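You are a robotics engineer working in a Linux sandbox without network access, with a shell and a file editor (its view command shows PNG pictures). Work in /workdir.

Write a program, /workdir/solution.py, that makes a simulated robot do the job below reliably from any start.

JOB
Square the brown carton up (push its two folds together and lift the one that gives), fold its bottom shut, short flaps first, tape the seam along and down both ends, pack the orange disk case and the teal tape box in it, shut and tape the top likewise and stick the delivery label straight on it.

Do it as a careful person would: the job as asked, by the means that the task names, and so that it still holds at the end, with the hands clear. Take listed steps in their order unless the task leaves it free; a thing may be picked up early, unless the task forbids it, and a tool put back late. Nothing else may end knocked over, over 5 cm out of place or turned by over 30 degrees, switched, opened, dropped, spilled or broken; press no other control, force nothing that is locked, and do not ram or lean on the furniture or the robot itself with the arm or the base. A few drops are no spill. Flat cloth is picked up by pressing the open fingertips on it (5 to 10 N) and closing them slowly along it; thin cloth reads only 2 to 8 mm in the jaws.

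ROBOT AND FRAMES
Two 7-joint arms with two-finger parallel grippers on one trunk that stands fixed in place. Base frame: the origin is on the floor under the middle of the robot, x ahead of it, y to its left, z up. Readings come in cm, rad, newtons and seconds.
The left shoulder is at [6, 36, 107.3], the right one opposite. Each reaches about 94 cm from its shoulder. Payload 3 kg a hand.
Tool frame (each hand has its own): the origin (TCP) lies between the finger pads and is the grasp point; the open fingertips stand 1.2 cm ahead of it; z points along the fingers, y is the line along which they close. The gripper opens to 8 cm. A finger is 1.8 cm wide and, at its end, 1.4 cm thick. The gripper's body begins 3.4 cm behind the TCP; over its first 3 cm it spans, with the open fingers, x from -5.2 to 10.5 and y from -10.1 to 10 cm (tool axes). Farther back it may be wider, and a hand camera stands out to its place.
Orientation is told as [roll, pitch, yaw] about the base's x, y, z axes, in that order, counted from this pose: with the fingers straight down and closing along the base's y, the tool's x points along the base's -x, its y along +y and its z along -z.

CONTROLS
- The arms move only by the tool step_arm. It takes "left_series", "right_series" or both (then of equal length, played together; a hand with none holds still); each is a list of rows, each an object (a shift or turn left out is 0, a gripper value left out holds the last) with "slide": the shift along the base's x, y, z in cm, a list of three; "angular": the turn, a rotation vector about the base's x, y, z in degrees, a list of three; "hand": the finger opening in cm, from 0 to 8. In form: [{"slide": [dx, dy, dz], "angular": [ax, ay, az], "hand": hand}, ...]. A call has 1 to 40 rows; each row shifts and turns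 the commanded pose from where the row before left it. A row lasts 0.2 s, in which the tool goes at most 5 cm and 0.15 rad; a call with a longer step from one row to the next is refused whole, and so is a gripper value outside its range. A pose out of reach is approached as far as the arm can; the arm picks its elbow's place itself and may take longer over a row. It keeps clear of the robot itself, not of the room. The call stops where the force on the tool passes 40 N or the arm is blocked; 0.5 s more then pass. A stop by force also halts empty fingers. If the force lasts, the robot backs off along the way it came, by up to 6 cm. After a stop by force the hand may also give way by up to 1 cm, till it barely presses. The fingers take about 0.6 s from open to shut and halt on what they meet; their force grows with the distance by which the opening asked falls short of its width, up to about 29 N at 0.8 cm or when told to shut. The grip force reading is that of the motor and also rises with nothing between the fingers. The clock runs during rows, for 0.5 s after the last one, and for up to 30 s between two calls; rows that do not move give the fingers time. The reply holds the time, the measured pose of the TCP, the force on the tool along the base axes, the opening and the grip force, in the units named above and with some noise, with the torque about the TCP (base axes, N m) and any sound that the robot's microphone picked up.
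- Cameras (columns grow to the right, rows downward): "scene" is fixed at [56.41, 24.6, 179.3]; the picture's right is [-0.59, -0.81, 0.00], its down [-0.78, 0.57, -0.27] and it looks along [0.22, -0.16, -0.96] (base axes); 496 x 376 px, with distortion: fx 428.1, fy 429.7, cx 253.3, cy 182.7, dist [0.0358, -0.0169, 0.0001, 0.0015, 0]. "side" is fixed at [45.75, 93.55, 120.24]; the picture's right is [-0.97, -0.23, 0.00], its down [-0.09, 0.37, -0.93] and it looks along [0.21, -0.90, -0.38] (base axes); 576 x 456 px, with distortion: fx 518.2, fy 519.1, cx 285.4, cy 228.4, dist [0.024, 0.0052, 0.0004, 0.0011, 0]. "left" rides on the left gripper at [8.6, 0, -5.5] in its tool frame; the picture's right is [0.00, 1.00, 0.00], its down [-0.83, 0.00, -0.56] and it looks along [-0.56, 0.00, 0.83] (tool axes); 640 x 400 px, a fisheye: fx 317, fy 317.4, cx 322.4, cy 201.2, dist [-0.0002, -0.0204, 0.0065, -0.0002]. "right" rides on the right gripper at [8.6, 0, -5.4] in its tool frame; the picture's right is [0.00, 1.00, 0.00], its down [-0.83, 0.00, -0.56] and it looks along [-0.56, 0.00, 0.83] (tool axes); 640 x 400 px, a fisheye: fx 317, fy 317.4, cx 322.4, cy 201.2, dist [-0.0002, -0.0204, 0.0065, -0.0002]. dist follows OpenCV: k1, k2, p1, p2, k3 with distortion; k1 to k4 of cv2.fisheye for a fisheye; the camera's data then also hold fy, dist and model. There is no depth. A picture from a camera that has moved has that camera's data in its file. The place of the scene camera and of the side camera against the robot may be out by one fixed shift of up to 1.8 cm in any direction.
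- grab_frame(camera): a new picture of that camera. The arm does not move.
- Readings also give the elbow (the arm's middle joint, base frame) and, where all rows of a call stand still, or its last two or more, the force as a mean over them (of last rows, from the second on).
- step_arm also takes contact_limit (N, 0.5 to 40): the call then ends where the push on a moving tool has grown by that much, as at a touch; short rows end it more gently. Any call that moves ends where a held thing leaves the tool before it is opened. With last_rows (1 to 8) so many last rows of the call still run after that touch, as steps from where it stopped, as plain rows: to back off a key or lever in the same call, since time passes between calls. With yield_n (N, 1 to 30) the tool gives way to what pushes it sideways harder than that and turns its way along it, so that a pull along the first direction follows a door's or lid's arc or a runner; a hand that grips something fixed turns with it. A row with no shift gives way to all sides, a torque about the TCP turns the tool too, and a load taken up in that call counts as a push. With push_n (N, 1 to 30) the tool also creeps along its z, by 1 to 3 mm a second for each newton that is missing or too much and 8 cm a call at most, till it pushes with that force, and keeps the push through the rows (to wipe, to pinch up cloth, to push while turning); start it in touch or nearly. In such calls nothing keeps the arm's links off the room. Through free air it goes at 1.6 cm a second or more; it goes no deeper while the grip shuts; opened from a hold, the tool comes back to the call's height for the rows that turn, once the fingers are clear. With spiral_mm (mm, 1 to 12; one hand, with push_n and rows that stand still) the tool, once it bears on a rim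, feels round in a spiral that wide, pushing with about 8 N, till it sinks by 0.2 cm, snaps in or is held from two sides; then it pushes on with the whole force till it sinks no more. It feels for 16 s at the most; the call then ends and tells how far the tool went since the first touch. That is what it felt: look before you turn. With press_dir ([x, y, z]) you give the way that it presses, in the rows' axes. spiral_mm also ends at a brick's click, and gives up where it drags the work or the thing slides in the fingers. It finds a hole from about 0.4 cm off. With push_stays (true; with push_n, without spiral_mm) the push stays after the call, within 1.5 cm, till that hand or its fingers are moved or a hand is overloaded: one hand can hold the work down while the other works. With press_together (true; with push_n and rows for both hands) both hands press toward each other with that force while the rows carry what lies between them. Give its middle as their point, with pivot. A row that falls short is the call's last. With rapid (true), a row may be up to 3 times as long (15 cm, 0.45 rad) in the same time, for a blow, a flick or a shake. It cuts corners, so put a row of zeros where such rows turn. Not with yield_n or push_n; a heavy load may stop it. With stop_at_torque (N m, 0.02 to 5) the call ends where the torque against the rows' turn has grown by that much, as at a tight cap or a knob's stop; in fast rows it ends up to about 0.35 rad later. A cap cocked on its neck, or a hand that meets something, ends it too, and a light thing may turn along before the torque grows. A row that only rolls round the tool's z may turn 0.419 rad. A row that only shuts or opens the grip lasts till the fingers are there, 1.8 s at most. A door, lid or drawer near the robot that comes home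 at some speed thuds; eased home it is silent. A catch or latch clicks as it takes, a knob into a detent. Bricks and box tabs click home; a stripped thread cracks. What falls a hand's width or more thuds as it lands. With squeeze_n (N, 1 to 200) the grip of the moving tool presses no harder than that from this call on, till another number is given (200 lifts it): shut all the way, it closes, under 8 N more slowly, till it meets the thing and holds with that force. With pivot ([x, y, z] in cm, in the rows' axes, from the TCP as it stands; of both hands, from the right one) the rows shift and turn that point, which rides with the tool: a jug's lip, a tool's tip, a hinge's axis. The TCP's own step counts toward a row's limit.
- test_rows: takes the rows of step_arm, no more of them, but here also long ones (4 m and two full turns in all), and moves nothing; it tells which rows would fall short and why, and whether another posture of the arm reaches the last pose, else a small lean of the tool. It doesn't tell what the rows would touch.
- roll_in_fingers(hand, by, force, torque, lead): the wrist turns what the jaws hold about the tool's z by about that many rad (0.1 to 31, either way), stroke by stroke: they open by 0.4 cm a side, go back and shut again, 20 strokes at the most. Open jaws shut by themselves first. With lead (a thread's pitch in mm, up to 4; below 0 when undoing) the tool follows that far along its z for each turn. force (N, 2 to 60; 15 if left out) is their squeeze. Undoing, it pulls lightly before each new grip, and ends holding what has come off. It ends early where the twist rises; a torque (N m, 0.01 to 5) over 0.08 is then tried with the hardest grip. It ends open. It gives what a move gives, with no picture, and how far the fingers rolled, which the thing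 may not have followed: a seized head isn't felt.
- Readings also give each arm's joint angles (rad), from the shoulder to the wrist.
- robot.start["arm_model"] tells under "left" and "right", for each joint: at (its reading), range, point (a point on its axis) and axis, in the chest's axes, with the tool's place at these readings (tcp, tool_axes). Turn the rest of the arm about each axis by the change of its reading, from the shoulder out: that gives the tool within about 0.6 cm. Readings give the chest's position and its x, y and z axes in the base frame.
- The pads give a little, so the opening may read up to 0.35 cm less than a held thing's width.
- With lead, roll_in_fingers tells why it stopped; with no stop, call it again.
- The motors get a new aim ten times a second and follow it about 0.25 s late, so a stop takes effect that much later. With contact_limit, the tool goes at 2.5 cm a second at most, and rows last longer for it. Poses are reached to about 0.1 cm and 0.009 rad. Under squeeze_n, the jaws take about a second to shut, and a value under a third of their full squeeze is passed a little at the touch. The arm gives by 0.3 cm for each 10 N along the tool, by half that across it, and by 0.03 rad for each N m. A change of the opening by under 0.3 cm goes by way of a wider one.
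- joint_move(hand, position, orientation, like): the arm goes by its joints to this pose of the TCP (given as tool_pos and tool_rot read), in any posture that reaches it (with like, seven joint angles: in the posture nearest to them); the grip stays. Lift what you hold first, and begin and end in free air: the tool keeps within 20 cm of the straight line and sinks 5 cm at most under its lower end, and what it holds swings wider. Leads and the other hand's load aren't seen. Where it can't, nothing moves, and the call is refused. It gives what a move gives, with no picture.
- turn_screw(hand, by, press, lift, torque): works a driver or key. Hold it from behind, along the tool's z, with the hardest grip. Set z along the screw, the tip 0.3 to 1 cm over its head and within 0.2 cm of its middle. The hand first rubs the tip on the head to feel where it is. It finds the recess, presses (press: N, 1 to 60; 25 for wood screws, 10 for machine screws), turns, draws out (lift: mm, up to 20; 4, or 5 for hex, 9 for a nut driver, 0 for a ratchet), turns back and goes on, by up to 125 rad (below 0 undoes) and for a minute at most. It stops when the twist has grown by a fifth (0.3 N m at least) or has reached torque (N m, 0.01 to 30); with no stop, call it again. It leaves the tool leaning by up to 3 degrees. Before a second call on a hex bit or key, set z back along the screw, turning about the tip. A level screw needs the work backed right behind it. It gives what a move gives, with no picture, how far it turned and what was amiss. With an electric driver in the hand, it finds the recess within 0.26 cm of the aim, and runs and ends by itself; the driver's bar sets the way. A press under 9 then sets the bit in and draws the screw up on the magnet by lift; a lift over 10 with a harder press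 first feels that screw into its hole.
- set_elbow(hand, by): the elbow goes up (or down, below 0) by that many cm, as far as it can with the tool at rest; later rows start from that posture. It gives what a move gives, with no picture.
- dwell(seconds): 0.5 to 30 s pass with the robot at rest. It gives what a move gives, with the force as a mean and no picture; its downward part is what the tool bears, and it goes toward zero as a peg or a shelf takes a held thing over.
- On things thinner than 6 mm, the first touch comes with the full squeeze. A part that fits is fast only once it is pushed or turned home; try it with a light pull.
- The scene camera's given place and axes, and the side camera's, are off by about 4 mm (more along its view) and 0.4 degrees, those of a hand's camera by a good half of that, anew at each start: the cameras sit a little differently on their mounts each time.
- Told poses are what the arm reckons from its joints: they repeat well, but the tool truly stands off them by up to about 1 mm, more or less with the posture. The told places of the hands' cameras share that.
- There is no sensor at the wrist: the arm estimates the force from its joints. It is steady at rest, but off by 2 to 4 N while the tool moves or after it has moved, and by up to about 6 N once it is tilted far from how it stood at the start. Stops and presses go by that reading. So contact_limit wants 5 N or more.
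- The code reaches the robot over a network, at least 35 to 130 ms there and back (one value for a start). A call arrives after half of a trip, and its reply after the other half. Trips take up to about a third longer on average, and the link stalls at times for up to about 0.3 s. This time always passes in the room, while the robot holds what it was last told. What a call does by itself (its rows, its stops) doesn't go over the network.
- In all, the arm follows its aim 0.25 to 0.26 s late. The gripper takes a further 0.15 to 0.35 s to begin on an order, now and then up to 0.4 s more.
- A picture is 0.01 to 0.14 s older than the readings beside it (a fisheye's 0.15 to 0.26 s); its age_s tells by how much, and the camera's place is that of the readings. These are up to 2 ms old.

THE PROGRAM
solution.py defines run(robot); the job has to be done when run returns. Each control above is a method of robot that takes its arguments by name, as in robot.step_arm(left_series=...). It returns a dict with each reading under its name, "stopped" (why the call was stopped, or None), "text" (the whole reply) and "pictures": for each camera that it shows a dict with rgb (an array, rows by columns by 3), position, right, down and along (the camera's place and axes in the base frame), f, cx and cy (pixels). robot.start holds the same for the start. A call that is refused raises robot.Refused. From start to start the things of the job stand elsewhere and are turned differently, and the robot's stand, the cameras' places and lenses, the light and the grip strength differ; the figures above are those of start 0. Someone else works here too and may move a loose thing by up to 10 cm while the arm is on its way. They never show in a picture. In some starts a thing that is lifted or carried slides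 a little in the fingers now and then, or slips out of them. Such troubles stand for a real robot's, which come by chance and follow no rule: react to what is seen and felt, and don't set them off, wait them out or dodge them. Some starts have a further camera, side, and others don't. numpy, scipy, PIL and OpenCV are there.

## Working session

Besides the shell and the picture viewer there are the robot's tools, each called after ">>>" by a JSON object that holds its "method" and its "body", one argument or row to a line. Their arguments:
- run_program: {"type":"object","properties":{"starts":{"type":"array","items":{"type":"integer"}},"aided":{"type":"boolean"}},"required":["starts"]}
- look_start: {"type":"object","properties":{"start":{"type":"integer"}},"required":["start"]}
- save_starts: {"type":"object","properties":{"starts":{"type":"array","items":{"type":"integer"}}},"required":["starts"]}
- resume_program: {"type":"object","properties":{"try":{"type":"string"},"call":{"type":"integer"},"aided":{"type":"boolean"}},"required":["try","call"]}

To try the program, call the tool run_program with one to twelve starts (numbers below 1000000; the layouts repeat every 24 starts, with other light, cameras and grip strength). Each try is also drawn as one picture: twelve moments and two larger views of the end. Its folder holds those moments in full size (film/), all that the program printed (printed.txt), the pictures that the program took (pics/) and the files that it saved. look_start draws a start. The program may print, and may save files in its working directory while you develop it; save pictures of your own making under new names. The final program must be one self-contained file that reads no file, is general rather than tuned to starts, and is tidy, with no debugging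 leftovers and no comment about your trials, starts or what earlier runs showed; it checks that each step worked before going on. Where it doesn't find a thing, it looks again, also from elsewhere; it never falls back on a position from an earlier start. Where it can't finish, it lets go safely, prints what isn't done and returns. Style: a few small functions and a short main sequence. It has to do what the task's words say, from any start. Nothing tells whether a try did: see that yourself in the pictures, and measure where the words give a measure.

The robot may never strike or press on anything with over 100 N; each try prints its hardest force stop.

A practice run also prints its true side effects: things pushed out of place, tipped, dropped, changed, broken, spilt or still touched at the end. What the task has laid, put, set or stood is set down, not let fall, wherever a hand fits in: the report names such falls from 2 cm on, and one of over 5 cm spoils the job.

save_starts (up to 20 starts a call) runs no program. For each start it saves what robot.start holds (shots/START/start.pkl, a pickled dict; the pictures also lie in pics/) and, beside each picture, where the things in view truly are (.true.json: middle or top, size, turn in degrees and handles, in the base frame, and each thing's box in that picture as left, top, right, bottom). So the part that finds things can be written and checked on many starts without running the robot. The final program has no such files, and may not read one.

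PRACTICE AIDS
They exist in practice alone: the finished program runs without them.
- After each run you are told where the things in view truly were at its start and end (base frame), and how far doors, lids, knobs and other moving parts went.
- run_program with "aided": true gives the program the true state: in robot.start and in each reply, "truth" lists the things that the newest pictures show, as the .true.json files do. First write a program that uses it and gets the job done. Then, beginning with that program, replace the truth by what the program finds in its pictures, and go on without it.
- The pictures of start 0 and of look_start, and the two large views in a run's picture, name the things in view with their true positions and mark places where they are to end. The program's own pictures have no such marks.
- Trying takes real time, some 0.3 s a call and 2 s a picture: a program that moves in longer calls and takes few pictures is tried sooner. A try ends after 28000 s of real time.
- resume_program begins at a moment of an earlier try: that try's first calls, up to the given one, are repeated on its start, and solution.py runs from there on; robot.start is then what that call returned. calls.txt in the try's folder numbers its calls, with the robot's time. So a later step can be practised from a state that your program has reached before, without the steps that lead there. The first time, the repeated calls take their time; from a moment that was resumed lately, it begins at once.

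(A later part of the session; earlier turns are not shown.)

>>> {"method": "resume_program", "body": {
  "try": "030_start14",
  "call": 56,
  "aided": true
}}

```text
start 14: the program ran to its end; ended at 199 s after 37 calls; force stops 1, the hardest at 43 N; side effects: delivery left bottom is still touched; delivery right bottom is still touched; picture: runs/034_start14/film.png
truly, at the start (base frame, cm): brown carton middle [70.3, -3.3, 75.2], turned -100.0 degrees; orange disk case middle [57.4, 18.0, 76.7], turned -9.0 degrees; brown carton inside top [66.2, -2.5, 82.8], turned -100.0 degrees; teal tape box middle [70.2, 26.7, 76.2], turned 119.0 degrees; delivery label middle [89.5, 17.5, 82.5], turned -90.0 degrees; brown carton back bottom flap middle [59.2, -16.5, 76.1], turned to 0.0 degrees (shut 90.0, open 0.0); brown carton right bottom flap middle [59.0, -19.5, 75.4], turned to -0.0 degrees (shut 90.0, open 0.0); brown carton back wall middle [67.7, -18.0, 76.1], turned to 178.0 degrees (shut 90.0, open 0.0); brown carton right wall middle [67.1, -21.0, 75.4], turned to 2.0 degrees (shut 90.0, open 0.0); brown carton front bottom flap middle [61.8, -1.8, 75.2], turned to 0.0 degrees (shut 90.0, open 0.0); brown carton left bottom flap middle [62.7, 1.1, 75.8], turned to 0.0 degrees (shut 90.0, open 0.0); label feeder middle [92.1, 17.5, 78.7], turned -90.0 degrees; brown carton left wall middle [70.9, -0.3, 75.8], turned to 2.0 degrees (shut 90.0, open 0.0); brown carton back top flap middle [76.2, -19.6, 76.1], turned to 0.0 degrees (shut 90.0, open 0.0); brown carton right top flap middle [75.2, -22.5, 75.4], turned to -0.0 degrees (shut 90.0, open 0.0); brown carton left top flap middle [79.0, -1.8, 75.8], turned to 0.0 degrees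 (shut 90.0, open 0.0)
truly, at the end (base frame, cm): brown carton middle [65.3, -17.9, 87.4], turned -2.0 degrees; orange disk case middle [58.8, 29.5, 76.7], turned -9.0 degrees; brown carton inside top [65.5, -10.2, 91.6], turned -2.0 degrees; teal tape box middle [60.5, 40.4, 76.2], turned 120.0 degrees; delivery label middle [89.5, 17.5, 82.5], turned -90.0 degrees; brown carton left bottom flap middle [58.9, -10.2, 92.8], turned to 74.8 degrees (shut 90.0, open 0.0); brown carton right bottom flap middle [72.9, -10.2, 92.7], turned to 76.0 degrees (shut 90.0, open 0.0); brown carton left wall middle [55.2, -9.9, 87.4], turned to 87.1 degrees (shut 90.0, open 0.0); brown carton right wall middle [76.6, -10.5, 87.4], turned to 87.1 degrees (shut 90.0, open 0.0); brown carton back bottom flap middle [66.5, -2.5, 96.0], turned to -1.7 degrees (shut 90.0, open 0.0); brown carton front bottom flap middle [65.3, -18.0, 96.0], turned to -1.4 degrees (shut 90.0, open 0.0); brown carton left top flap middle [55.2, -9.9, 79.2], turned to -0.0 degrees (shut 90.0, open 0.0); brown carton back wall middle [66.5, -2.6, 87.4], turned to 92.9 degrees (shut 90.0, open 0.0); brown carton right top flap middle [76.6, -10.5, 79.1], turned to -0.0 degrees (shut 90.0, open 0.0); brown carton front top flap middle [65.3, -17.8, 78.8], turned to 0.9 degrees (shut 90.0, open 0.0); brown carton back top flap middle [66.5, -2.6, 78.8], turned to 0.6 degrees (shut 90.0, open 0.0)
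truly, parts that move: brown carton back bottom flap turns from 90 (shut) to 0 (open) degrees: 0 at the start, -1.7 to 0 on the way, -1.7 at the end; brown carton right bottom flap turns from 90 (shut) to 0 (open) degrees: -0 at the start, -0 to 76 on the way, 76 at the end; brown carton back wall turns from 90 (shut) to 0 (open) degrees: 178 at the start, 45 to 178 on the way, 92.9 at the end; brown carton right wall turns from 90 (shut) to 0 (open) degrees: 2 at the start, 2 to 135 on the way, 87.1 at the end; brown carton front bottom flap turns from 90 (shut) to 0 (open) degrees: 0 at the start, -2 to 0.1 on the way, -1.4 at the end; brown carton left bottom flap turns from 90 (shut) to 0 (open) degrees: 0 at the start, 0 to 74.9 on the way, 74.8 at the end; brown carton left wall turns from 90 (shut) to 0 (open) degrees: 2 at the start, 2 to 135 on the way, 87.1 at the end; brown carton back top flap turns from 90 (shut) to 0 (open) degrees: 0 at the start, 0 to 0.6 on the way, 0.6 at the end
1 #12 TUBE 65.8 1.5 -0 s0.33 e 0.26 -0.25 2.0 z 7.87 th 92.3 
2 #22 TALL 66.5 -9.6 -85 s0.18 e 1.57 0.40 5.3 z 12.40 th 90.0 
3 #35 TALL 67.2 -10.0 2 s0.19 e 1.57 0.08 1.4 z 12.40 th 84.5 
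   STOP fold_short_flaps 441 stopped in row 27 (right hand): the force on the tool passed its limit at 43 N (the readings are from after the stop); the commanded pose is now the m
FAILED stopped in row 27 (right hand): the force on the tool passed its limit at 43 N (the readings are from after the stop); the commanded pose is now the measured one ['job:770', 'shut_and_tape:620', 'fold_short_flaps:441', 'both:153', 'follow:145'] [0.274, 0.449, 0.506, 1.955, -0.19, 0.579, -0.707] [0.07, 0.691, 0.318, 1.489, -0.096, 0.717, -1.244]
```

```bash
cd /workdir; ls; wc -l src/*.py; cat src/a_base.py
```

```text
build.sh
dev
ex
pics
runs
shots
solution.py
src
start0
tmp
vis
  162 src/a_base.py
  185 src/b_see.py
  234 src/c_steps.py
   90 src/d_main.py
   95 src/z_dev.py
  766 total
"""Make up, tape, pack and label a carton with two arms.

Lengths are in cm and angles in degrees. A side is +1 (left) or -1 (right).
"""
from dataclasses import dataclass

import cv2
import numpy as np
from scipy.ndimage import maximum_filter
from scipy.spatial.transform import Rotation

LEFT, RIGHT = 1, -1
NAMES = {LEFT: "left", RIGHT: "right"}
X, Y, Z = np.eye(3)
TABLE = 75.0
DOWN = np.diag([-1.0, 1.0, -1.0])

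# Points of the shut fingertips in the tool frame: the middle and the two edges.
TIP, TIP_CAMERA_SIDE, TIP_FAR_SIDE = np.array([[0, 0, 1.2], [0.9, 0, 1.2], [-0.9, 0, 1.2]])


class Failed(Exception):
    """A step did not do what it should."""


# ---------------------------------------------------------------- geometry

def vec(*values):
    return np.array(values, float)


def sin(angle):
    return np.sin(np.radians(angle))


def cos(angle):
    return np.cos(np.radians(angle))


def rot(axis, angle):
    return Rotation.from_rotvec(axis * np.radians(angle)).as_matrix()


def wrap(angle, period):
    return (angle + period / 2) % period - period / 2


def hand(twist=0, left=0, ahead=0):
    """Fingers down, twisted about the vertical, then swung to point to the left and ahead."""
    return rot(Y, -ahead) @ rot(X, left) @ rot(Z, twist) @ DOWN


@dataclass
class Place:
    """A spot on the table with a turn about the vertical."""
    x: float
    y: float
    yaw: float = 0.0

    def point(self, offset):
        return vec(self.x, self.y, TABLE) + rot(Z, self.yaw) @ offset

    def pose(self, offset, axes, opening=None, tip=np.zeros(3)):
        """The waypoint that puts the tool's point `tip` at `offset`, all told in this place's frame."""
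        return self.point(offset - axes @ tip), rot(Z, self.yaw) @ axes, opening

    def near(self, other, shift, turn):
        return np.hypot(self.x - other.x, self.y - other.y) < shift and abs(self.yaw - other.yaw) < turn

    def toward(self, other, share):
        return Place(*((1 - share) * a + share * b for a, b in zip(vars(self).values(), vars(other).values())))


def swing_twist(side, axes):
    """An orientation as three angles (rad) that can be blended without winding the wrist past its stop."""
    normal = np.cross(-Z, axes[:, 2])
    swing = normal * np.arctan2(np.linalg.norm(normal), -axes[2, 2]) / max(np.linalg.norm(normal), 1e-12)
    rest = Rotation.from_rotvec(-swing).as_matrix() @ axes @ DOWN
    middle = np.radians(-40 * side)
    return vec(*swing[:2], wrap(np.arctan2(rest[1, 0], rest[0, 0]) - middle, 2 * np.pi) + middle)


def blend(side, start, end, count):
    """`count` even steps from one waypoint to the next."""
    a, b = swing_twist(side, start[1]), swing_twist(side, end[1])
    for share in np.arange(1, count + 1) / count:
        angles = a + (b - a) * share
        turn = Rotation.from_rotvec(angles * [1, 1, 0]) * Rotation.from_rotvec(angles * Z)
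        yield start[0] + (end[0] - start[0]) * share, turn.as_matrix() @ DOWN, end[2]


def row(start, end):
    turn = Rotation.from_matrix(end[1] @ start[1].T).as_rotvec(degrees=True)
    grip = {} if end[2] is None else {"hand": float(end[2])}
    return {"slide": (end[0] - start[0]).tolist(), "angular": turn.tolist(), **grip}


# ---------------------------------------------------------------- motion

class Arms:
    """Moves the hands through waypoints: (position, axes, opening or None)."""

    def __init__(self, robot):
        self.robot, self.readings, self.heard = robot, robot.start, ""
        self.aim = {side: self.measured(side) for side in NAMES}

    def read(self, side, name):
        return np.array(self.readings[f"{NAMES[side]}_{name}"], float)

    def measured(self, side):
        axes = Rotation.from_euler("xyz", self.read(side, "tool_rot")).as_matrix() @ DOWN
        return self.read(side, "tool_pos"), axes, None

    def call(self, name, **arguments):
        reply = getattr(self.robot, name)(**arguments)
        self.readings = {**self.readings, **reply}
        self.heard += f" {reply.get('heard') or ''}"
        return reply

    def shifted(self, side, shift, opening=None):
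        return self.aim[side][0] + shift, self.aim[side][1], opening

    def follow(self, ways, step=4.0, turn=7.0, **options):
        """Play {side: waypoints} in rows of at most `step` and `turn`; tell whether a touch ended it."""
        paths = {side: [self.aim[side]] for side in ways}
        for ends in zip(*ways.values()):
            count = 1
            for side, end in zip(ways, ends):
                probe = [paths[side][-1], *blend(side, paths[side][-1], end, 6)]
                for piece in map(row, probe, probe[1:]):
                    size = max(np.linalg.norm(piece["slide"]) / step, np.linalg.norm(piece["angular"]) / turn)
                    count = max(count, int(np.ceil(6 * size - 1e-3)))
            for side, end in zip(ways, ends):
                paths[side] += blend(side, paths[side][-1], end, count)
        for first in range(0, len(paths[side]) - 1, 40):
            parts = {side: path[first:first + 41] for side, path in paths.items()}
            series = {f"{NAMES[side]}_series": list(map(row, part, part[1:])) for side, part in parts.items()}
            stopped = self.call("step_arm", **series, **options)["stopped"]
            astray = any(np.linalg.norm(self.measured(side)[0] - part[-1][0]) > 2 for side, part in parts.items())
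            for side, part in parts.items():
                self.aim[side] = self.measured(side) if stopped or astray else part[-1]
            if stopped and "contact_limit" in options:
                return True
            if stopped or astray:
                raise Failed(stopped or "a hand fell short of its pose")
        return False

    def move(self, side, *waypoints, **options):
        return self.follow({side: waypoints}, **options)

    def both(self, pose, *steps, **options):
        """Move both hands through pose(side, *step)."""
        return self.follow({side: [pose(side, *step) for step in steps] for side in NAMES}, **options)

    def settle(self, *sides):
        """Let hands that touch nothing come to rest, and reckon on from where they are."""
        self.call("dwell", seconds=0.5)
        self.aim.update({side: self.measured(side) for side in sides})

    def grip(self, side, opening, **options):
        self.move(side, self.shifted(side, 0, opening), **options)
        return float(self.read(side, "opening"))
```

```bash
cd /workdir; cat src/c_steps.py
```

```text
# ---------------------------------------------------------------- moving things about

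def make_room(arms, side, place):
    """Take one hand aside so that the other can work at the place."""
    arms.move(side, Place(52, side * max(30, side * place.y + 32)).pose(Z * 34, hand()))


def slide(arms, side, start, goal, height, opening):
    """Press the fingertips on top of a thing and take it along over the table."""
    def pose(place, above):
        return place.pose(Z * above, hand(0, 0, np.interp(place.x, [62, 74], [0, 12])), opening, TIP_CAMERA_SIDE)

    make_room(arms, -side, goal)
    arms.move(side, pose(start, 14), pose(start, height + 1.2))
    if not arms.move(side, pose(start, height - 0.5), step=0.3, contact_limit=6):
        raise Failed("the fingertips met nothing")
    height -= pose(start, height)[0][2] - arms.aim[side][0][2] + 0.3
    halfway = start.toward(Place(goal.x, goal.y, start.yaw), 0.5)
    arms.move(side, *[pose(start, height)] * 2, pose(halfway, height), *[pose(goal, height)] * 3, step=1.2, turn=3)
    arms.move(side, pose(goal, 20))


def carry(arms, box, goal, half, rolls, heights):
    """Hug the carton between both hands, roll it away from the robot and set it down at the goal."""
    def pose(side, place, roll, height, gap, opening=None):
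        dip = 15 - 35 * roll / 180
        axes = rot(Y, roll) @ hand(-90 * side, (dip - 90) * side)
        return place.pose(vec(0, side * (half + gap + 0.9 * abs(sin(dip))), height), axes, opening, TIP)

    (first, last), (take, put) = rolls, heights
    top = 18 if last != first else take + 1
    opening = 7 if first % 180 == 0 else 5
    arms.both(pose, (box, first, 30, 10, opening), (box, first, take + 2, 8), (box, first, take, 1.5))
    arms.both(pose, (box, first, take, -0.25), step=0.5)
    way = [(box.toward(goal, share), first + (last - first) * share, top, -0.25) for share in np.linspace(0, 1, 31)]
    arms.both(pose, *way, (goal, last, put + 1, -0.25), step=2)
    arms.both(pose, (goal, last, put - 0.05, -0.25), (goal, last, put, 1), step=0.4)
    arms.both(pose, (goal, last, put + 1, 7), (goal, last, 30, 10))


def turn_box(arms, box, goal):
    """Pinch the top of a long flap and turn the standing carton."""
    def pose(place, height, opening=None):
        return place.pose(vec(0, -7.675, 22.8 + height), hand(180), opening)

    make_room(arms, LEFT, box)
    arms.move(RIGHT, pose(box, 10, 5), pose(box, 0))
    if arms.grip(RIGHT, 0, squeeze_n=200) < 0.1:
        raise Failed("the fingers missed the flap")
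    arms.move(RIGHT, pose(box, 2.5), step=0.6)
    arms.move(RIGHT, *[pose(box.toward(goal, share), 2.5) for share in np.linspace(0, 1, 16)])
    arms.move(RIGHT, pose(goal, 0), step=0.6)
    arms.grip(RIGHT, 4)
    arms.move(RIGHT, pose(goal, 10))


# ---------------------------------------------------------------- folding

def square_up(arms, flat):
    """Push the two folds together, lift the right one and hold it far past square, as it springs back."""
    def pose(side, angle, gap, rise=0, opening=None):
        if side == LEFT:
            y = 18 + gap + np.interp(angle, [71, 110, 130], [0, 4.6, 17])
            z, tilt = np.interp(angle, [16, 50, 110, 130], [0.42, 0.75, 0.75, 16]), np.interp(angle, [16, 50], [11, 20])
        else:
            y, z, tilt = -3 - 15 * cos(angle) - gap, 0.42 + 15 * sin(angle), np.interp(angle, [45, 100], [15, 0])
        return flat.pose(vec(0, y, z + rise), hand(-90 * side, -tilt * side), opening, TIP_FAR_SIDE)

    arms.both(pose, (2, 2, 20, 5), (2, 2, 1))
    arms.both(pose, (2, 1.5), (2, -0.65), step=0.4)
    arms.both(pose, (4, -0.65), (6, -0.65), (10, -0.65), (16, -0.6), step=0.4)
    arms.both(pose, *[(angle, -0.15) for angle in range(20, 136, 5)], step=2)
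    arms.call("dwell", seconds=13)
    arms.move(RIGHT, *[pose(RIGHT, angle, 0, max(0, 10.5 - angle / 10)) for angle in range(130, 89, -5)], step=1.5)
    arms.move(RIGHT, arms.shifted(RIGHT, Z * 12))


def at_short_flap(box, hinge, side, inward, height, opening=8, aside=0):
    """The left hand serves the near flap, the right one the far flap, each with the finger nearer the middle."""
    axes = hand(-90 * side, -12 * side, 0 if side == LEFT else 15)
    finger = TIP + Y * (opening / 2 + 0.7) * np.sign(axes[0, 1] * side)
    return box.pose(vec(side * (inward - 10.675), side * aside, hinge + height), axes, opening, finger)


def fold_short_flaps(arms, box, hinge, spread):
    """Fold both short flaps in, far past shut, so that they stay down."""
    def pose(side, *step):
        return at_short_flap(box, hinge, side, *step)

    outside, height = (-6.3, 4) if spread else (-3.5, 6)
    arms.both(pose, (outside, 15, 0, 14), (outside, 12, 0), (outside, height, 0))
    arms.both(pose, (-2.3, 5.6), (-0.9, 6), (0.6, 5.8), (2, 5), (2.4, 3.3), (2.4, 0.5), (2.2, -3), (1.6, -3.6), step=0.7)
    arms.call("dwell", seconds=5)
    arms.both(pose, (2.2, -3), (2.4, 3), (2.4, 13), (2.4, 15, 8, 10), step=2)


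def fold_long_flaps(arms, box, hinge, spread):
    """Fold both long flaps down onto the short ones."""
    def pose(side, angle, gap=0):
        tilt = np.interp(angle, [-45, 20], [60, 40])
        off = 0.175 + 0.9 * abs(cos(tilt + angle)) + gap
        y, z = 7.675 - 5.2 * sin(angle) + off * cos(angle), hinge + 5.2 * cos(angle) + off * sin(angle)
        return box.pose(vec(0, side * y, z), hand(-90 * side, -tilt * side), None, TIP)

    def beside(side, height):
        return box.pose(vec(0, side * 17, hinge + height), hand(-90 * side, -55 * side), 7, TIP)

    arms.both(beside, (14,), (4,))
    arms.both(pose, *[(angle,) for angle in range(-50 if spread else -20, 91, 10)], step=1.2)
    arms.both(pose, (70, 1), (45, 2), step=2)
    arms.both(beside, (13,))


def hold_shut(arms, box, hinge):
    """Shut the sprung long flaps with the left hand's two fingers, following their arcs, and hold them."""
    def pose(height, opening):
        return box.pose(vec(-8.3, 0, hinge + height), hand(0, 0, 15), opening, TIP_CAMERA_SIDE)

    arms.move(LEFT, pose(14, 8), pose(5.5, 8))
    for angle in (45, 55, 67, 80):
        opening = 2 * (7.675 - 5.8 * sin(angle)) + 0.3 * cos(angle)
        arms.move(LEFT, pose(5.8 * cos(angle) + 0.2, opening), step=0.3)
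    arms.move(LEFT, pose(-0.1, None), step=0.3)


def spread_flaps(arms, box):
    """Bend the top flaps outward so that a hand fits in."""
    def long(side, angle, rise=0, inward=0, opening=None):
        offset = vec(0, side * (7.5 + 5.3 * sin(angle) - inward), 9.9 + 5.3 * cos(angle) + rise)
        return box.pose(offset, hand(-90 * side, -20 * side), opening, TIP_CAMERA_SIDE)

    def short(side, *step):
        return at_short_flap(box, 9.5, side, *step)

    arms.both(long, (0, 9, 0, 7), (0, 4, 1.7), (0, 0, 1.7))
    arms.both(long, *[(angle,) for angle in range(0, 101, 10)], step=1.5)
    arms.both(long, (70, 2, 1), (45, 6, 1), (45, 12))
    arms.both(short, (2.2, 16, 8, 10), (2.2, 11), (2.2, 5.3))
    arms.both(short, (0, 5.3, 3.6), *[(0.9 - 5.3 * sin(a), 5.3 * cos(a), 3.6) for a in range(12, 53, 10)], step=1)
    arms.both(short, (-0.5, 6, 3.6), (0, 11, 3.6), (0, 15, 3.6, 18))


# ---------------------------------------------------------------- taping

ROLLER = vec(19, -3.5, -0.2)  # from the grasp on the gun's handle, in the frame of the lying gun


def take_gun(arms, gun):
    arms.move(RIGHT, gun.pose(Z * 22, hand(), 6), gun.pose(Z * 3.1, hand()))
    if abs(arms.grip(RIGHT, 0, squeeze_n=200) - 2.2) > 0.4:
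        raise Failed("the fingers missed the gun's handle")
    arms.move(RIGHT, gun.pose(Z * 8, hand()), gun.pose(Z * 33, hand()), step=3)


def put_gun(arms, gun):
    arms.move(RIGHT, gun.pose(Z * 33, hand()), gun.pose(Z * 4.7, hand()), step=3, turn=6)
    arms.move(RIGHT, gun.pose(Z * 2.9, hand()), step=0.4)
    arms.grip(RIGHT, 6)
    arms.move(RIGHT, gun.pose(Z * 25, hand()))


def run_tape(arms, box, top):
    """Roll the gun up the far end, along the seam and down the near end, and cut there."""
    def roll(*way, **options):
        arms.move(RIGHT, *[roller(*step) for step in way], **options)

    def roller(x, z, lean, y=0):
        gun = rot(Y, 90 - lean) @ rot(X, 90)
        return box.pose(vec(x, y, top + z) - gun @ ROLLER, gun @ hand())

    def on_flap(y, height):
        return box.pose(vec(0, y, top + height), hand(-90, -45), 8, TIP_CAMERA_SIDE)

    wall = 12.1
    roll((wall + 2, 2, 0, -15), (wall + 2, -2, 0), (wall + 1, -4.4, 0), step=3, turn=6)
    roll((wall - 0.9, -4.4, 0), step=0.3)
    roll((wall - 0.9, -0.8, 0), *[(10.85 + cos(a), sin(a), 0) for a in (0, 30, 60, 90)], (4.5, 0.75, 0), step=0.6)
    arms.move(LEFT, arms.shifted(LEFT, Z * 2), arms.shifted(LEFT, Z * 4 + Y * 16, 8), on_flap(12, 5), on_flap(5.5, 2))
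    arms.move(LEFT, on_flap(5.5, -0.25), step=0.4)
    roll((0, 0.75, 10), (-7, 0.6, 25), (-10.6, 0.6, 30), (-11.5, 1.2, 35), (-13, 0.5, 50), (-13, -0.6, 55), step=0.8)
    roll((0.5 - wall, -0.6, 55), (0.5 - wall, -4.4, 55), step=0.4)
    roll((0.5 - wall, -4.4, 40), step=0.4, turn=3)
    roll((-wall - 3, -4.4, 40), (-wall - 4, 8, 30), (-wall, 12, 10, -22), step=2.5)
    arms.move(LEFT, on_flap(5.5, 2), on_flap(14, 14), step=2)


# ---------------------------------------------------------------- packing and labelling

def put_in(arms, item, height, box, floor):
    """Set an item down in the middle of the carton, on what is `floor` high there."""
    axes, grasp = hand(-90, 22), height - 0.1
    arms.move(LEFT, item.pose(Z * 18, axes, 8), item.pose(Z * (grasp + 3), axes))
    arms.move(LEFT, item.pose(Z * grasp, axes), step=1)
    if abs(arms.grip(LEFT, 0, squeeze_n=25) - 5.5) > 0.5:
        raise Failed("the fingers missed the item")
    arms.move(LEFT, item.pose(Z * 21, axes), box.pose(vec(0, 1, 21), axes), box.pose(vec(0, 1, 17), axes))
    arms.move(LEFT, box.pose(vec(0, 1, floor + grasp + 0.1), axes), step=0.5, contact_limit=7)
    arms.grip(LEFT, 7)
    arms.move(LEFT, box.pose(vec(0, 1, 14), axes), step=1.5)
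    arms.move(LEFT, box.pose(vec(0, 1, 22), axes))


def peel_label(arms, side, label):
    """Pinch the end that stands out from the feeder and peel the label off."""
    def pose(x, height, opening=None):
        return label.pose(vec(x - 5.7, 0, 7.5 + height), hand(-90 * side, 0, 45), opening, TIP)

    arms.move(side, pose(-5, 18, 4.5), pose(-2, 1.1))
    arms.move(side, pose(2.3, 1.1), step=1)
    arms.grip(side, 0, squeeze_n=200)
    arms.move(side, pose(2.3, 3), pose(1, 9), step=0.5)
    arms.move(side, pose(-4, 16))


def stick_label(arms, side, box):
    """Lay the label along one long flap, slip the finger out from under it and press it down all over."""
    def lay(x, height, opening=0):
        finger = TIP - Y * side * opening / 2
        return box.pose(vec(x - 5.7, 3.6 * side, 10 + height), hand(-90 * side, 0, 40), opening, finger)

    def press(x, height, opening):
        return box.pose(vec(x, 3.6 * side, 10 + height), hand(), opening, TIP)

    arms.move(side, lay(2, 13), lay(2, 9))
    arms.move(side, lay(2, 1.2), step=0.5)
    arms.move(side, *[lay(2, 1.3, opening / 2) for opening in range(1, 7)], lay(-1.5, 1.4, 3), step=0.3)
    arms.move(side, lay(-3, 9, 3), press(0, 8, 4))
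    for opening in (4, 1):
        for x in np.linspace(4.7, -4.7, 6):
            arms.move(side, press(x, 1, opening), press(x, 0.5, opening), step=2)
            arms.move(side, press(x, -0.35, opening), *[press(x, -0.35, opening)] * 2, press(x, 1, opening), step=0.3)
    arms.move(side, press(0, 15, 8))
```

```bash
cd /workdir; cat src/d_main.py; cat src/z_dev.py; cat ex/r1.py; cat build.sh; cat tmp/ed.py
```

```text
# ---------------------------------------------------------------- the job

def clear_items(arms, items, x, y):
    """Slide the items out of the way, the one that lies farther along first."""
    for thing, shift in zip(sorted(items, key=lambda t: items[t].x / 2 - items[t].y), (13, 0)):
        for _ in range(3):
            start = find(arms, thing, items[thing])
            try:
                slide(arms, LEFT, Place(start.x, start.y), Place(x, y + shift), thing.height, 2)
                break
            except Failed as failure:
                print(failure)
        items[thing] = Place(x, y + shift)


def straighten(arms, flat, goal):
    for _ in range(5):
        flat = find(arms, FLAT, flat)
        if flat.near(goal, 1.5, 6):
            return flat
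        aim = Place(goal.x, goal.y, flat.yaw - np.clip(flat.yaw, -60, 60))
        slide(arms, RIGHT, flat, aim, FLAT.height, 8)
        flat = aim
    raise Failed("the flat carton would not lie straight")


def stand_up(arms, flat, work):
    square_up(arms, flat)
    tube = find(arms, TUBE, Place(flat.x, flat.y + 7.3, flat.yaw))
    carry(arms, tube, Place(work.x + 3.3, work.y), 10.85, (90, 180), (11.2, 12.4))
    turn_box(arms, find(arms, TALL, Place(work.x, work.y, -90)), work)
    return find(arms, TALL, work)


def shut_and_tape(arms, box, gun, shape, spread):
    top = shape.height
    fold_short_flaps(arms, box, top - 0.55, spread)
    box = find(arms, shape, box)
    fold_long_flaps(arms, box, top - 0.2, spread)
    box = find(arms, shape, box)
    make_room(arms, LEFT, box)
    gun = find(arms, GUN, gun)
    take_gun(arms, gun)
    hold_shut(arms, box, top - 0.2)
    run_tape(arms, box, top)
    put_gun(arms, gun)
    return find(arms, shape, box)


def pack(arms, box, items):
    spread_flaps(arms, box)
    floor = 0.35
    for thing in (CASE, TAPE_BOX):
        box = find(arms, OPEN, box)
        make_room(arms, RIGHT, box)
        put_in(arms, find(arms, thing, items[thing]), thing.height, box, floor)
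        floor += thing.height
    return find(arms, OPEN, box)


def apply_label(arms, box, label):
    label = find(arms, LABEL, label)
    wrist = label.point(vec(-18, 0, 0))
    side = LEFT if wrist[1] > 0 else RIGHT
    if abs(wrist[1] - box.y) < 11.5:
        goal = Place(box.x, wrist[1] - 20)
        box = find(arms, SHUT, box)
        carry(arms, box, goal, 7.85, (180, 180), (6, 6))
        box = goal
    box = find(arms, SHUT, box)
    make_room(arms, -side, box)
    peel_label(arms, side, label)
    stick_label(arms, side, box)
    find(arms, SHUT, box)


def job(arms):
    edge, flat, gun, label, items = survey(arms)
    work = Place(max(edge + 11.5, 65), max(gun.y + 30, -10))
    goal = Place(work.x, max(gun.y + 35, work.y - 7.3))
    clear_items(arms, items, edge + 7, max(goal.y + 35, work.y + 26))
    flat = straighten(arms, flat, goal)
    box = stand_up(arms, flat, work)
    box = shut_and_tape(arms, box, gun, SHUT_TALL, spread=False)
    carry(arms, box, work, 7.85, (0, 180), (11.6, 5.95))
    box = pack(arms, find(arms, OPEN, work), items)
    box = shut_and_tape(arms, box, gun, SHUT, spread=True)
    apply_label(arms, box, label)


# ================================================================ DEV
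import pickle, sys, traceback
KEY={id(v):k for k,v in list(globals().items()) if isinstance(v,Thing)}
L_,W_,TH=21.0,15.0,0.35
def tdict(t):
    t=t or []
    if isinstance(t,dict): t=t.get('things',t)
    return {x['name']:x for x in t}
def fit_truth(T,th0):
    th=None
    for k,sg in (('left',0),('right',0),('back',1)):
        t=T.get(f'brown carton {k} wall')
        if t: th=180-t['now'] if sg else t['now']
    known=th is not None
    if th is None: th=th0
    d=vec(cos(th),0,sin(th)); m=vec(sin(th),0,-cos(th))
    P={'front':(vec(0,0,0),-Z,L_),'right':(vec(L_/2,0,0)+d*W_/2,m,W_),'back':(d*W_,Z,L_),'left':(vec(-L_/2,0,0)+d*W_/2,-m,W_)}; a=[];bb=[];fl={}
    if 'brown carton' in T: a.append(vec(0,0,-TH/2)); bb.append(T['brown carton']['centre'])
    for k,(c,m,wd) in P.items():
        t=T.get(f'brown carton {k} wall')
        if t: a.append(c+m*TH/2); bb.append(t['centre'])
        for e,sg in (('bottom',-1),('top',1)):
            t=T.get(f'brown carton {k} {e} flap')
            if t:
                hp=c+m*TH/2+Y*sg*(4.8 if wd==L_ else 4.4); fl[k,e]=t['now']
                a+= [hp,hp+3.8*(Y*sg*cos(t['now'])-m*sin(t['now']))]; bb+=[t['pivot'],t['centre']]
    a=np.array(a);bb=np.array(bb,float); assert len(a)>=4
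    R=Rotation.align_vectors(bb-bb.mean(0),a-a.mean(0))[0].as_matrix()
    return bb.mean(0)-R@a.mean(0)+R@(P['back'][0]/2),R,th if known else np.nan,fl
TRUTH={}; SHOTS=[]; COUNT=[0]
def from_truth(T,thing,guess):
    t=T.get('red tape gun' if thing is GUN else thing.name)
    if thing.name=='carton':
        mid,C,th,fl=fit_truth(T,2 if thing is FLAT else 90); yaw=np.degrees(np.arctan2(C[1,0],C[0,0]))
        if thing in (FLAT,TUBE): yaw=np.degrees(np.arctan2(C[1,1],C[0,1]))
        yaw=guess.yaw+wrap(yaw-guess.yaw,180)
        note=f"z {mid[2]-75:.2f} th {th:.1f} "+' '.join(f"{k[0].replace('back','K')[0]}{k[1][0]}={v:.0f}" for k,v in sorted(fl.items(),key=lambda q:q[0][::-1]) if abs(v)>1.5)
        return Place(mid[0],mid[1],yaw),note
    x,y,z=t['centre']; note=f"z {z-75:.1f}"
    if thing is GUN: return Place(*Place(x,y,t['yaw']).point(vec(-4.6,-1.3,0))[:2],t['yaw']),note
    if thing is LABEL: return Place(x,y,t['yaw']+90),note
    return Place(x,y,guess.yaw+wrap(t['yaw']-guess.yaw,180)),note
def fmt(p): return f'{p.x:.1f} {p.y:.1f} {p.yaw:.0f}'
_init=Picture.__init__
def init(s,arms,side):
    _init(s,arms,side); s.T=tdict(arms.readings.get('truth')); s.cam=NAMES[side]; s.arms=arms; s.tool=arms.measured(side)
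Picture.__init__=init
_match=match
USE_TRUTH=(TUBE,TALL,SHUT_TALL,OPEN,SHUT)
def match(pics,thing,guess,spans):
    score,place=_match(pics,thing,guess,spans); T={}; arms=pics[0].arms; true=None; note=''
    for p in pics: T.update(p.T)
    if T:
        if thing.name=='carton': T.update(tdict(arms.call('grab_frame',camera='scene').get('truth')))
        try: true,note=from_truth(T,thing,guess if thing in USE_TRUTH else place)
        except Exception: note='no truth'
    lab=T.get('delivery label')
    if thing is SHUT and lab: note+=f" label {lab['centre']} {lab['yaw']}"
    if thing is OPEN: note+=' '+' '.join(str(T[t.name]['centre']) for t in (CASE,TAPE_BOX) if t.name in T)
    err=f"e {place.x-true.x:.2f} {place.y-true.y:.2f} {place.yaw-true.yaw:.1f}" if true else ''
    COUNT[0]+=1
    print(f"{COUNT[0]} #{CALLS[0]} {KEY.get(id(thing))} {fmt(place)} s{score:.2f} {err} {note}",flush=True)
    pickle.dump(([{**p.data,'position':p.position,'told':p.data['position'],'cam':p.cam,'tool':p.tool,'rgb':cv2.imencode('.png',p.data['rgb'])[1]} for p in pics],
        dict(T=T,guess=vars(guess),true=true and vars(true),found=vars(place),score=score,note=note)),open(f"look{COUNT[0]:02d}_{KEY.get(id(thing))}.pkl",'wb'))
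    if thing in USE_TRUTH: return 1,true or guess
    return score,place
CALLS=[0]; LOG=open('moves.txt','w')
_call=Arms.call
def call(s,name,**k):
    r=_call(s,name,**k); CALLS[0]+=1
    if name!='grab_frame':
        f=sys._getframe(1)
        while f.f_code.co_name in('follow','move','both','grip','roll','settle'): f=f.f_back
        L=s.readings
        print(f"#{CALLS[0]} {f.f_code.co_name}:{f.f_lineno} t{L['time_s']}",*[f"| {h[0]} p{L[h+'_tool_pos']} F{L[h+'_contact_force']} o{L[h+'_opening']} j{L[h+'_joint angles'][5]:.1f}".replace(', ',' ') for h in ('left','right')],r.get('heard') or '',(r['stopped'] or '')[:110],file=LOG,flush=True)
        open('texts.txt','a').write(f"#{CALLS[0]} {r['text']}\n")
        if r['stopped'] and 'as much as was asked' not in r['stopped']: print('   STOP',f.f_code.co_name,f.f_lineno,r['stopped'][:150])
    return r
Arms.call=call
def run(robot):
    arms=Arms(robot)
    try: job(arms); print('DONE',arms.heard.split())
    except Failed as e:
        print('FAILED',e,[f'{f.name}:{f.lineno}' for f in traceback.extract_tb(sys.exc_info()[2])][1:],arms.readings['left_joint angles'],arms.readings['right_joint angles'])
def state(arms,tag,thing=None,cams=('scene','side')):
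    T={}
    for c in cams:
        try: T.update(tdict(arms.call('grab_frame',camera=c).get('truth')))
        except arms.robot.Refused: pass
    try: p,note=from_truth(T,thing or SHUT,Place(0,0))
    except Exception: p,note=Place(0,0),'no truth'
    print(tag,f'#{CALLS[0]}',f'{p.x:.2f} {p.y:.2f} {p.yaw:.1f}',note,'FL',arms.read(LEFT,'contact_force'),'FR',arms.read(RIGHT,'contact_force'),flush=True)
    return p
def job(arms):
    gun=Place(70.9,-40.7,2); label=Place(89.9,17.3,1); items={CASE:Place(59,29.5),TAPE_BOX:Place(60,41)}; work=Place(65,-10); flat=Place(65.3,-5.6,-2)
    box = stand_up(arms, flat, work)
    box = shut_and_tape(arms, box, gun, SHUT_TALL, spread=False)
    carry(arms, box, work, 7.85, (0, 180), (11.6, 5.95))
    box = pack(arms, find(arms, OPEN, work), items)
    box = shut_and_tape(arms, box, gun, SHUT, spread=True)
    apply_label(arms, box, label)
cat src/a_base.py src/b_see.py src/c_steps.py src/d_main.py src/z_dev.py $1 > solution.py
def sub(f,a,b):
    f='/workdir/src/'+{'a':'a_base','b':'b_see','c':'c_steps','d':'d_main','z':'z_dev'}.get(f,f)+'.py'
    s=open(f).read(); assert s.count(a)==1,(f,a,s.count(a)); open(f,'w').write(s.replace(a,b))
```

```bash
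cd /workdir; cat src/b_see.py
```

```text
# ---------------------------------------------------------------- what things look like

# How the logarithms of red, green and blue change across an edge, going into a thing.
PLAIN, BRIGHT, CARD, ORANGE, TEAL, RED = vec((0, 0, 0), (1, 1, 1), (-8, -4, 12), (8, -8, 0), (-4, 2, 2), (3, -6, 3))


def face(corners, outline, ridge=None, spacing=1.5):
    """Probes along the edges of a face (corners anticlockwise), or along a thin line (two corners).

    An edge has the contrast `ridge` where the next face is in view too, and `outline` where it is not.
    """
    corners, solid = vec(*corners), len(corners) > 2
    normal = np.cross(corners[1] - corners[0], corners[2] - corners[1]) if solid else Z
    probes = []
    for a, b in zip(corners, np.roll(corners, -1, 0)):
        count = int(np.ceil(np.linalg.norm(b - a) / spacing))
        probes += [(a + (b - a) * (k + 0.5) / count, b - a, normal, outline, outline if ridge is None else ridge,
                    [solid] * 3) for k in range(count)]
    return probes


def rectangle(x, y, z):
    """Corners of a level rectangle; x and y are each a range or a half width."""
    (x0, x1), (y0, y1) = (span if np.ndim(span) else (-span, span) for span in (x, y))
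    return [(x0, y0, z), (x1, y0, z), (x1, y1, z), (x0, y1, z)]


def block(x, y, bottom, top, outline, ridge=PLAIN, spacing=1.5):
    low, high = rectangle(x, y, bottom), rectangle(x, y, top)
    walls = (face([low[k - 1], low[k], high[k], high[k - 1]], outline, PLAIN, spacing) for k in range(4))
    return sum(walls, face(high, outline, ridge, spacing))


def flat_carton():
    probes = face([(-12.3, -18, 1.1), (12.3, -18, 1.1), (12.3, 3, 1.1), (12.1, 17.9, 0.55), (-12.1, 17.9, 0.55),
                   (-12.3, 3, 1.1)], CARD)
    for end in (1, -1):
        probes += face([(5 * end, 2.7, 1.05), (12 * end, 2.7, 1.05)], -3 * BRIGHT, spacing=1)
        probes += face([(4.8 * end, 2, 1.1), (4.8 * end, -17, 1.1)], -6 * BRIGHT, spacing=3)
        probes += face([(4.4 * end, 4, 1), (4.4 * end, 17, 0.6)], -6 * BRIGHT, spacing=3)
    return probes


@dataclass(eq=False)
class Thing:
    name: str
    height: float
    probes: list


FLAT = Thing("carton", 1.1, flat_carton())
TUBE = Thing("carton", 15.7, block(12.4, 10.85, 0, 15.7, CARD))
TALL = Thing("carton", 24.8, block(10.85, 7.85, 0, 24.8, CARD))
SHUT_TALL = Thing("carton", 17.4, block(10.85, 7.85, 0, 17.4, CARD))
OPEN = Thing("carton", 9.8, block(10.85, 7.85, 0, 9.8, CARD))
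SHUT = Thing("carton", 10.0, block(10.85, 7.85, 0, 10, CARD))
CASE = Thing("orange disk case", 3.4,
             block(2.75, 5.25, 0, 3.4, ORANGE, BRIGHT) + face(rectangle(2.35, 2.6, 3.4), (-3, 0, 3), spacing=1))
TAPE_BOX = Thing("teal tape box", 2.4,
                 block(2.8, 4, 0, 2.4, TEAL, BRIGHT) + face(rectangle(2.4, 2, 2.4), (4, 0, 0), spacing=1))
LABEL = Thing("delivery label", 7.5,
              block((-3.3, 8.3), 6, 0, 7.4, (-3, -3, 3), spacing=3) + face(rectangle(5.7, 3.8, 7.5), BRIGHT, spacing=1))
GUN = Thing("tape gun", 5.8, block((-10.6, 2.3), 1.1, 1.6, 4.2, RED)
            + face([(8.3 + 3.8 * cos(a), 2.6 + 3.8 * sin(a), 5.5) for a in range(0, 360, 20)], RED))
FINGER_PADS = [probe for y in (4, -5) for probe in
               face([(0.83, y, -0.63), (0.83, y + 1, -0.63), (0.83, y + 1, 0.97), (0.83, y, 0.97)], -BRIGHT, None, 0.25)]


# ---------------------------------------------------------------- seeing

def lattice(*axes):
    return np.stack(np.meshgrid(*axes, indexing="ij"), -1)


def dot(a, b):
    return np.einsum("...k,...k->...", a, b)


class Picture:
    """A hand camera's picture. The open fingers in it tell how the camera sits on its mount."""

    def __init__(self, arms, side):
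        self.data = arms.call("grab_frame", camera=NAMES[side])["pictures"][NAMES[side]]
        self.position = vec(*self.data["position"])
        self.axes = vec(self.data["right"], self.data["down"], self.data["along"])
        self.logs = cv2.GaussianBlur(np.log(self.data["rgb"].astype("f") + 20), (0, 0), 0.7)
        tcp, axes, _ = arms.measured(side)
        seen = tcp
        for step, reach in ((0.15, 0.2), (0.04, 0.1), (0.015, 0.06)):
            origins = seen + step * lattice(*[range(-5, 6)] * 3).reshape(-1, 3)
            scores = agreement([self], vec(*FINGER_PADS), origins, axes, reach)
            seen = origins[np.argmax(scores)]
        if scores.max() > 0.3:
            self.position += tcp - seen

    def colours(self, rays):
        """The logarithms of the colours seen along rays that are told in the camera's axes."""
        x, y, z = np.moveaxis(rays, -1, 0)
        radius = np.hypot(x, y) + 1e-6
        angle = np.arctan2(radius, z)
        scale = angle * np.polyval(np.float32([*self.data["dist"][::-1], 1]), angle * angle) / radius
        column, line = self.data["cx"] + self.data["f"] * x * scale, self.data["cy"] + self.data["fy"] * y * scale
        return cv2.remap(self.logs, column.astype("f"), line.astype("f"), cv2.INTER_LINEAR, None, cv2.BORDER_REPLICATE)


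def agreement(pictures, probes, origins, axes, reach):
    """How well (-1 to 1) the pictures show the probes' edges, to within `reach`, for each origin."""
    point, along, normal, outline, ridge, solid = np.moveaxis(probes.astype("f"), 1, 0)
    total = count = 0
    for picture in pictures:
        turn = (picture.axes @ axes).T.astype("f")
        rays = ((origins - picture.position) @ picture.axes.T).astype("f")[:, None] + point @ turn
        on_outline = dot(rays, np.cross(normal, along) @ turn) < 0
        contrast = np.where(on_outline[..., None], outline, ridge) * (dot(rays, normal @ turn) < 0)[..., None]
        across = np.cross(along @ turn, rays)
        across *= reach / np.sqrt(dot(across, across))[..., None]
        value = dot(picture.colours(rays + across * solid) - picture.colours(rays - across), contrast)
        total += (value / (1 + abs(value))).sum(1)
        count += contrast.any(2).sum(1)
    return total / count


def best_places(pictures, probes, middle, spans, steps, reach):
    """The best few (score, place) on a grid of x, y and yaw."""
    xs, ys, yaws = (value + step * np.arange(-round(span / step), round(span / step) + 1)
                    for value, span, step in zip(vars(middle).values(), spans, steps))
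    origins = lattice(xs, ys, TABLE).reshape(-1, 3)
    scores = vec(*[agreement(pictures, probes, origins, rot(Z, yaw), reach) for yaw in yaws])
    scores = scores.reshape(len(yaws), len(xs), len(ys))
    peaks = sorted(np.argwhere(scores == maximum_filter(scores, 3)), key=lambda peak: -scores[tuple(peak)])
    return [(scores[k, i, j], Place(xs[i], ys[j], yaws[k])) for k, i, j in peaks[:6]]


def match(pictures, thing, guess, spans):
    """The (score, place) that fits the pictures best within `spans` of x, y and yaw from the guess."""
    probes, found = vec(*thing.probes), []
    unit = vec(1, 1, 60 / np.linalg.norm(probes[:, 0, :2], axis=1).max())
    for _, place in best_places(pictures, probes[::2], guess, spans, 1.2 * unit, 1):
        for step, count, reach in ((0.4, 4, 0.5), (0.17, 2, 0.3), (0.06, 2, 0.25)):
            score, place = best_places(pictures, probes, place, count * step * unit, step * unit, reach)[0]
        found.append((score, place))
    return max(found, key=lambda result: result[0])


def table_edge(picture):
    """The x at which the dark floor gives way to the bright table."""
    xs = np.arange(44, 64, 0.2)
    points = lattice(xs, np.arange(40), TABLE)[:, :, 0]
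    red = np.median(picture.colours((points - picture.position) @ picture.axes.T)[..., 0], 1)
    return xs[2 + np.argmax(red[4:] - red[:-4])]


def take_pictures(arms, spot, *views):
    """Look at a spot with one hand or both; a view is (side, twist, height)."""
    ways = {}
    for side, twist, height in views:
        pose = Place(spot.x, spot.y, twist).pose(vec(3 - 0.6 * height, 0, height), hand(0, 0, 8), 8)
        ways[side] = [arms.shifted(side, Z * np.clip(pose[0][2] - arms.aim[side][0][2], 0, 8)), pose]
    arms.follow(ways)
    arms.settle(*ways)
    return [Picture(arms, side) for side in ways]


def look(arms, thing, spot):
    if thing.name == "carton":
        return take_pictures(arms, spot, (LEFT, -54, 34), (RIGHT, 54, 34))
    if thing is GUN:
        spot = Place(*spot.point(vec(4, 1, 0))[:2])
        return take_pictures(arms, spot, (RIGHT, 50, 24)) + take_pictures(arms, spot, (RIGHT, 0, 20))
    return take_pictures(arms, spot, (LEFT, -20, 28) if thing is LABEL else (LEFT, 0, 22))


def find(arms, thing, guess):
    return match(look(arms, thing, guess), thing, guess, (12, 12, 30))[1]


def survey(arms):
    arms.follow({side: [Place(46, 27 * side - 4).pose(Z * 38, hand(0, 0, 8), 8)] for side in NAMES})
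    arms.settle(*NAMES)
    pictures = [Picture(arms, side) for side in NAMES]
    flat, gun, label, *items = (match(pictures, thing, Place(75, -5), (25, 60, turn))[1] for thing, turn in
                                ((FLAT, 60), (GUN, 45), (LABEL, 60), (CASE, 90), (TAPE_BOX, 90)))
    return table_edge(pictures[0]), flat, gun, label, dict(zip((CASE, TAPE_BOX), items))
```

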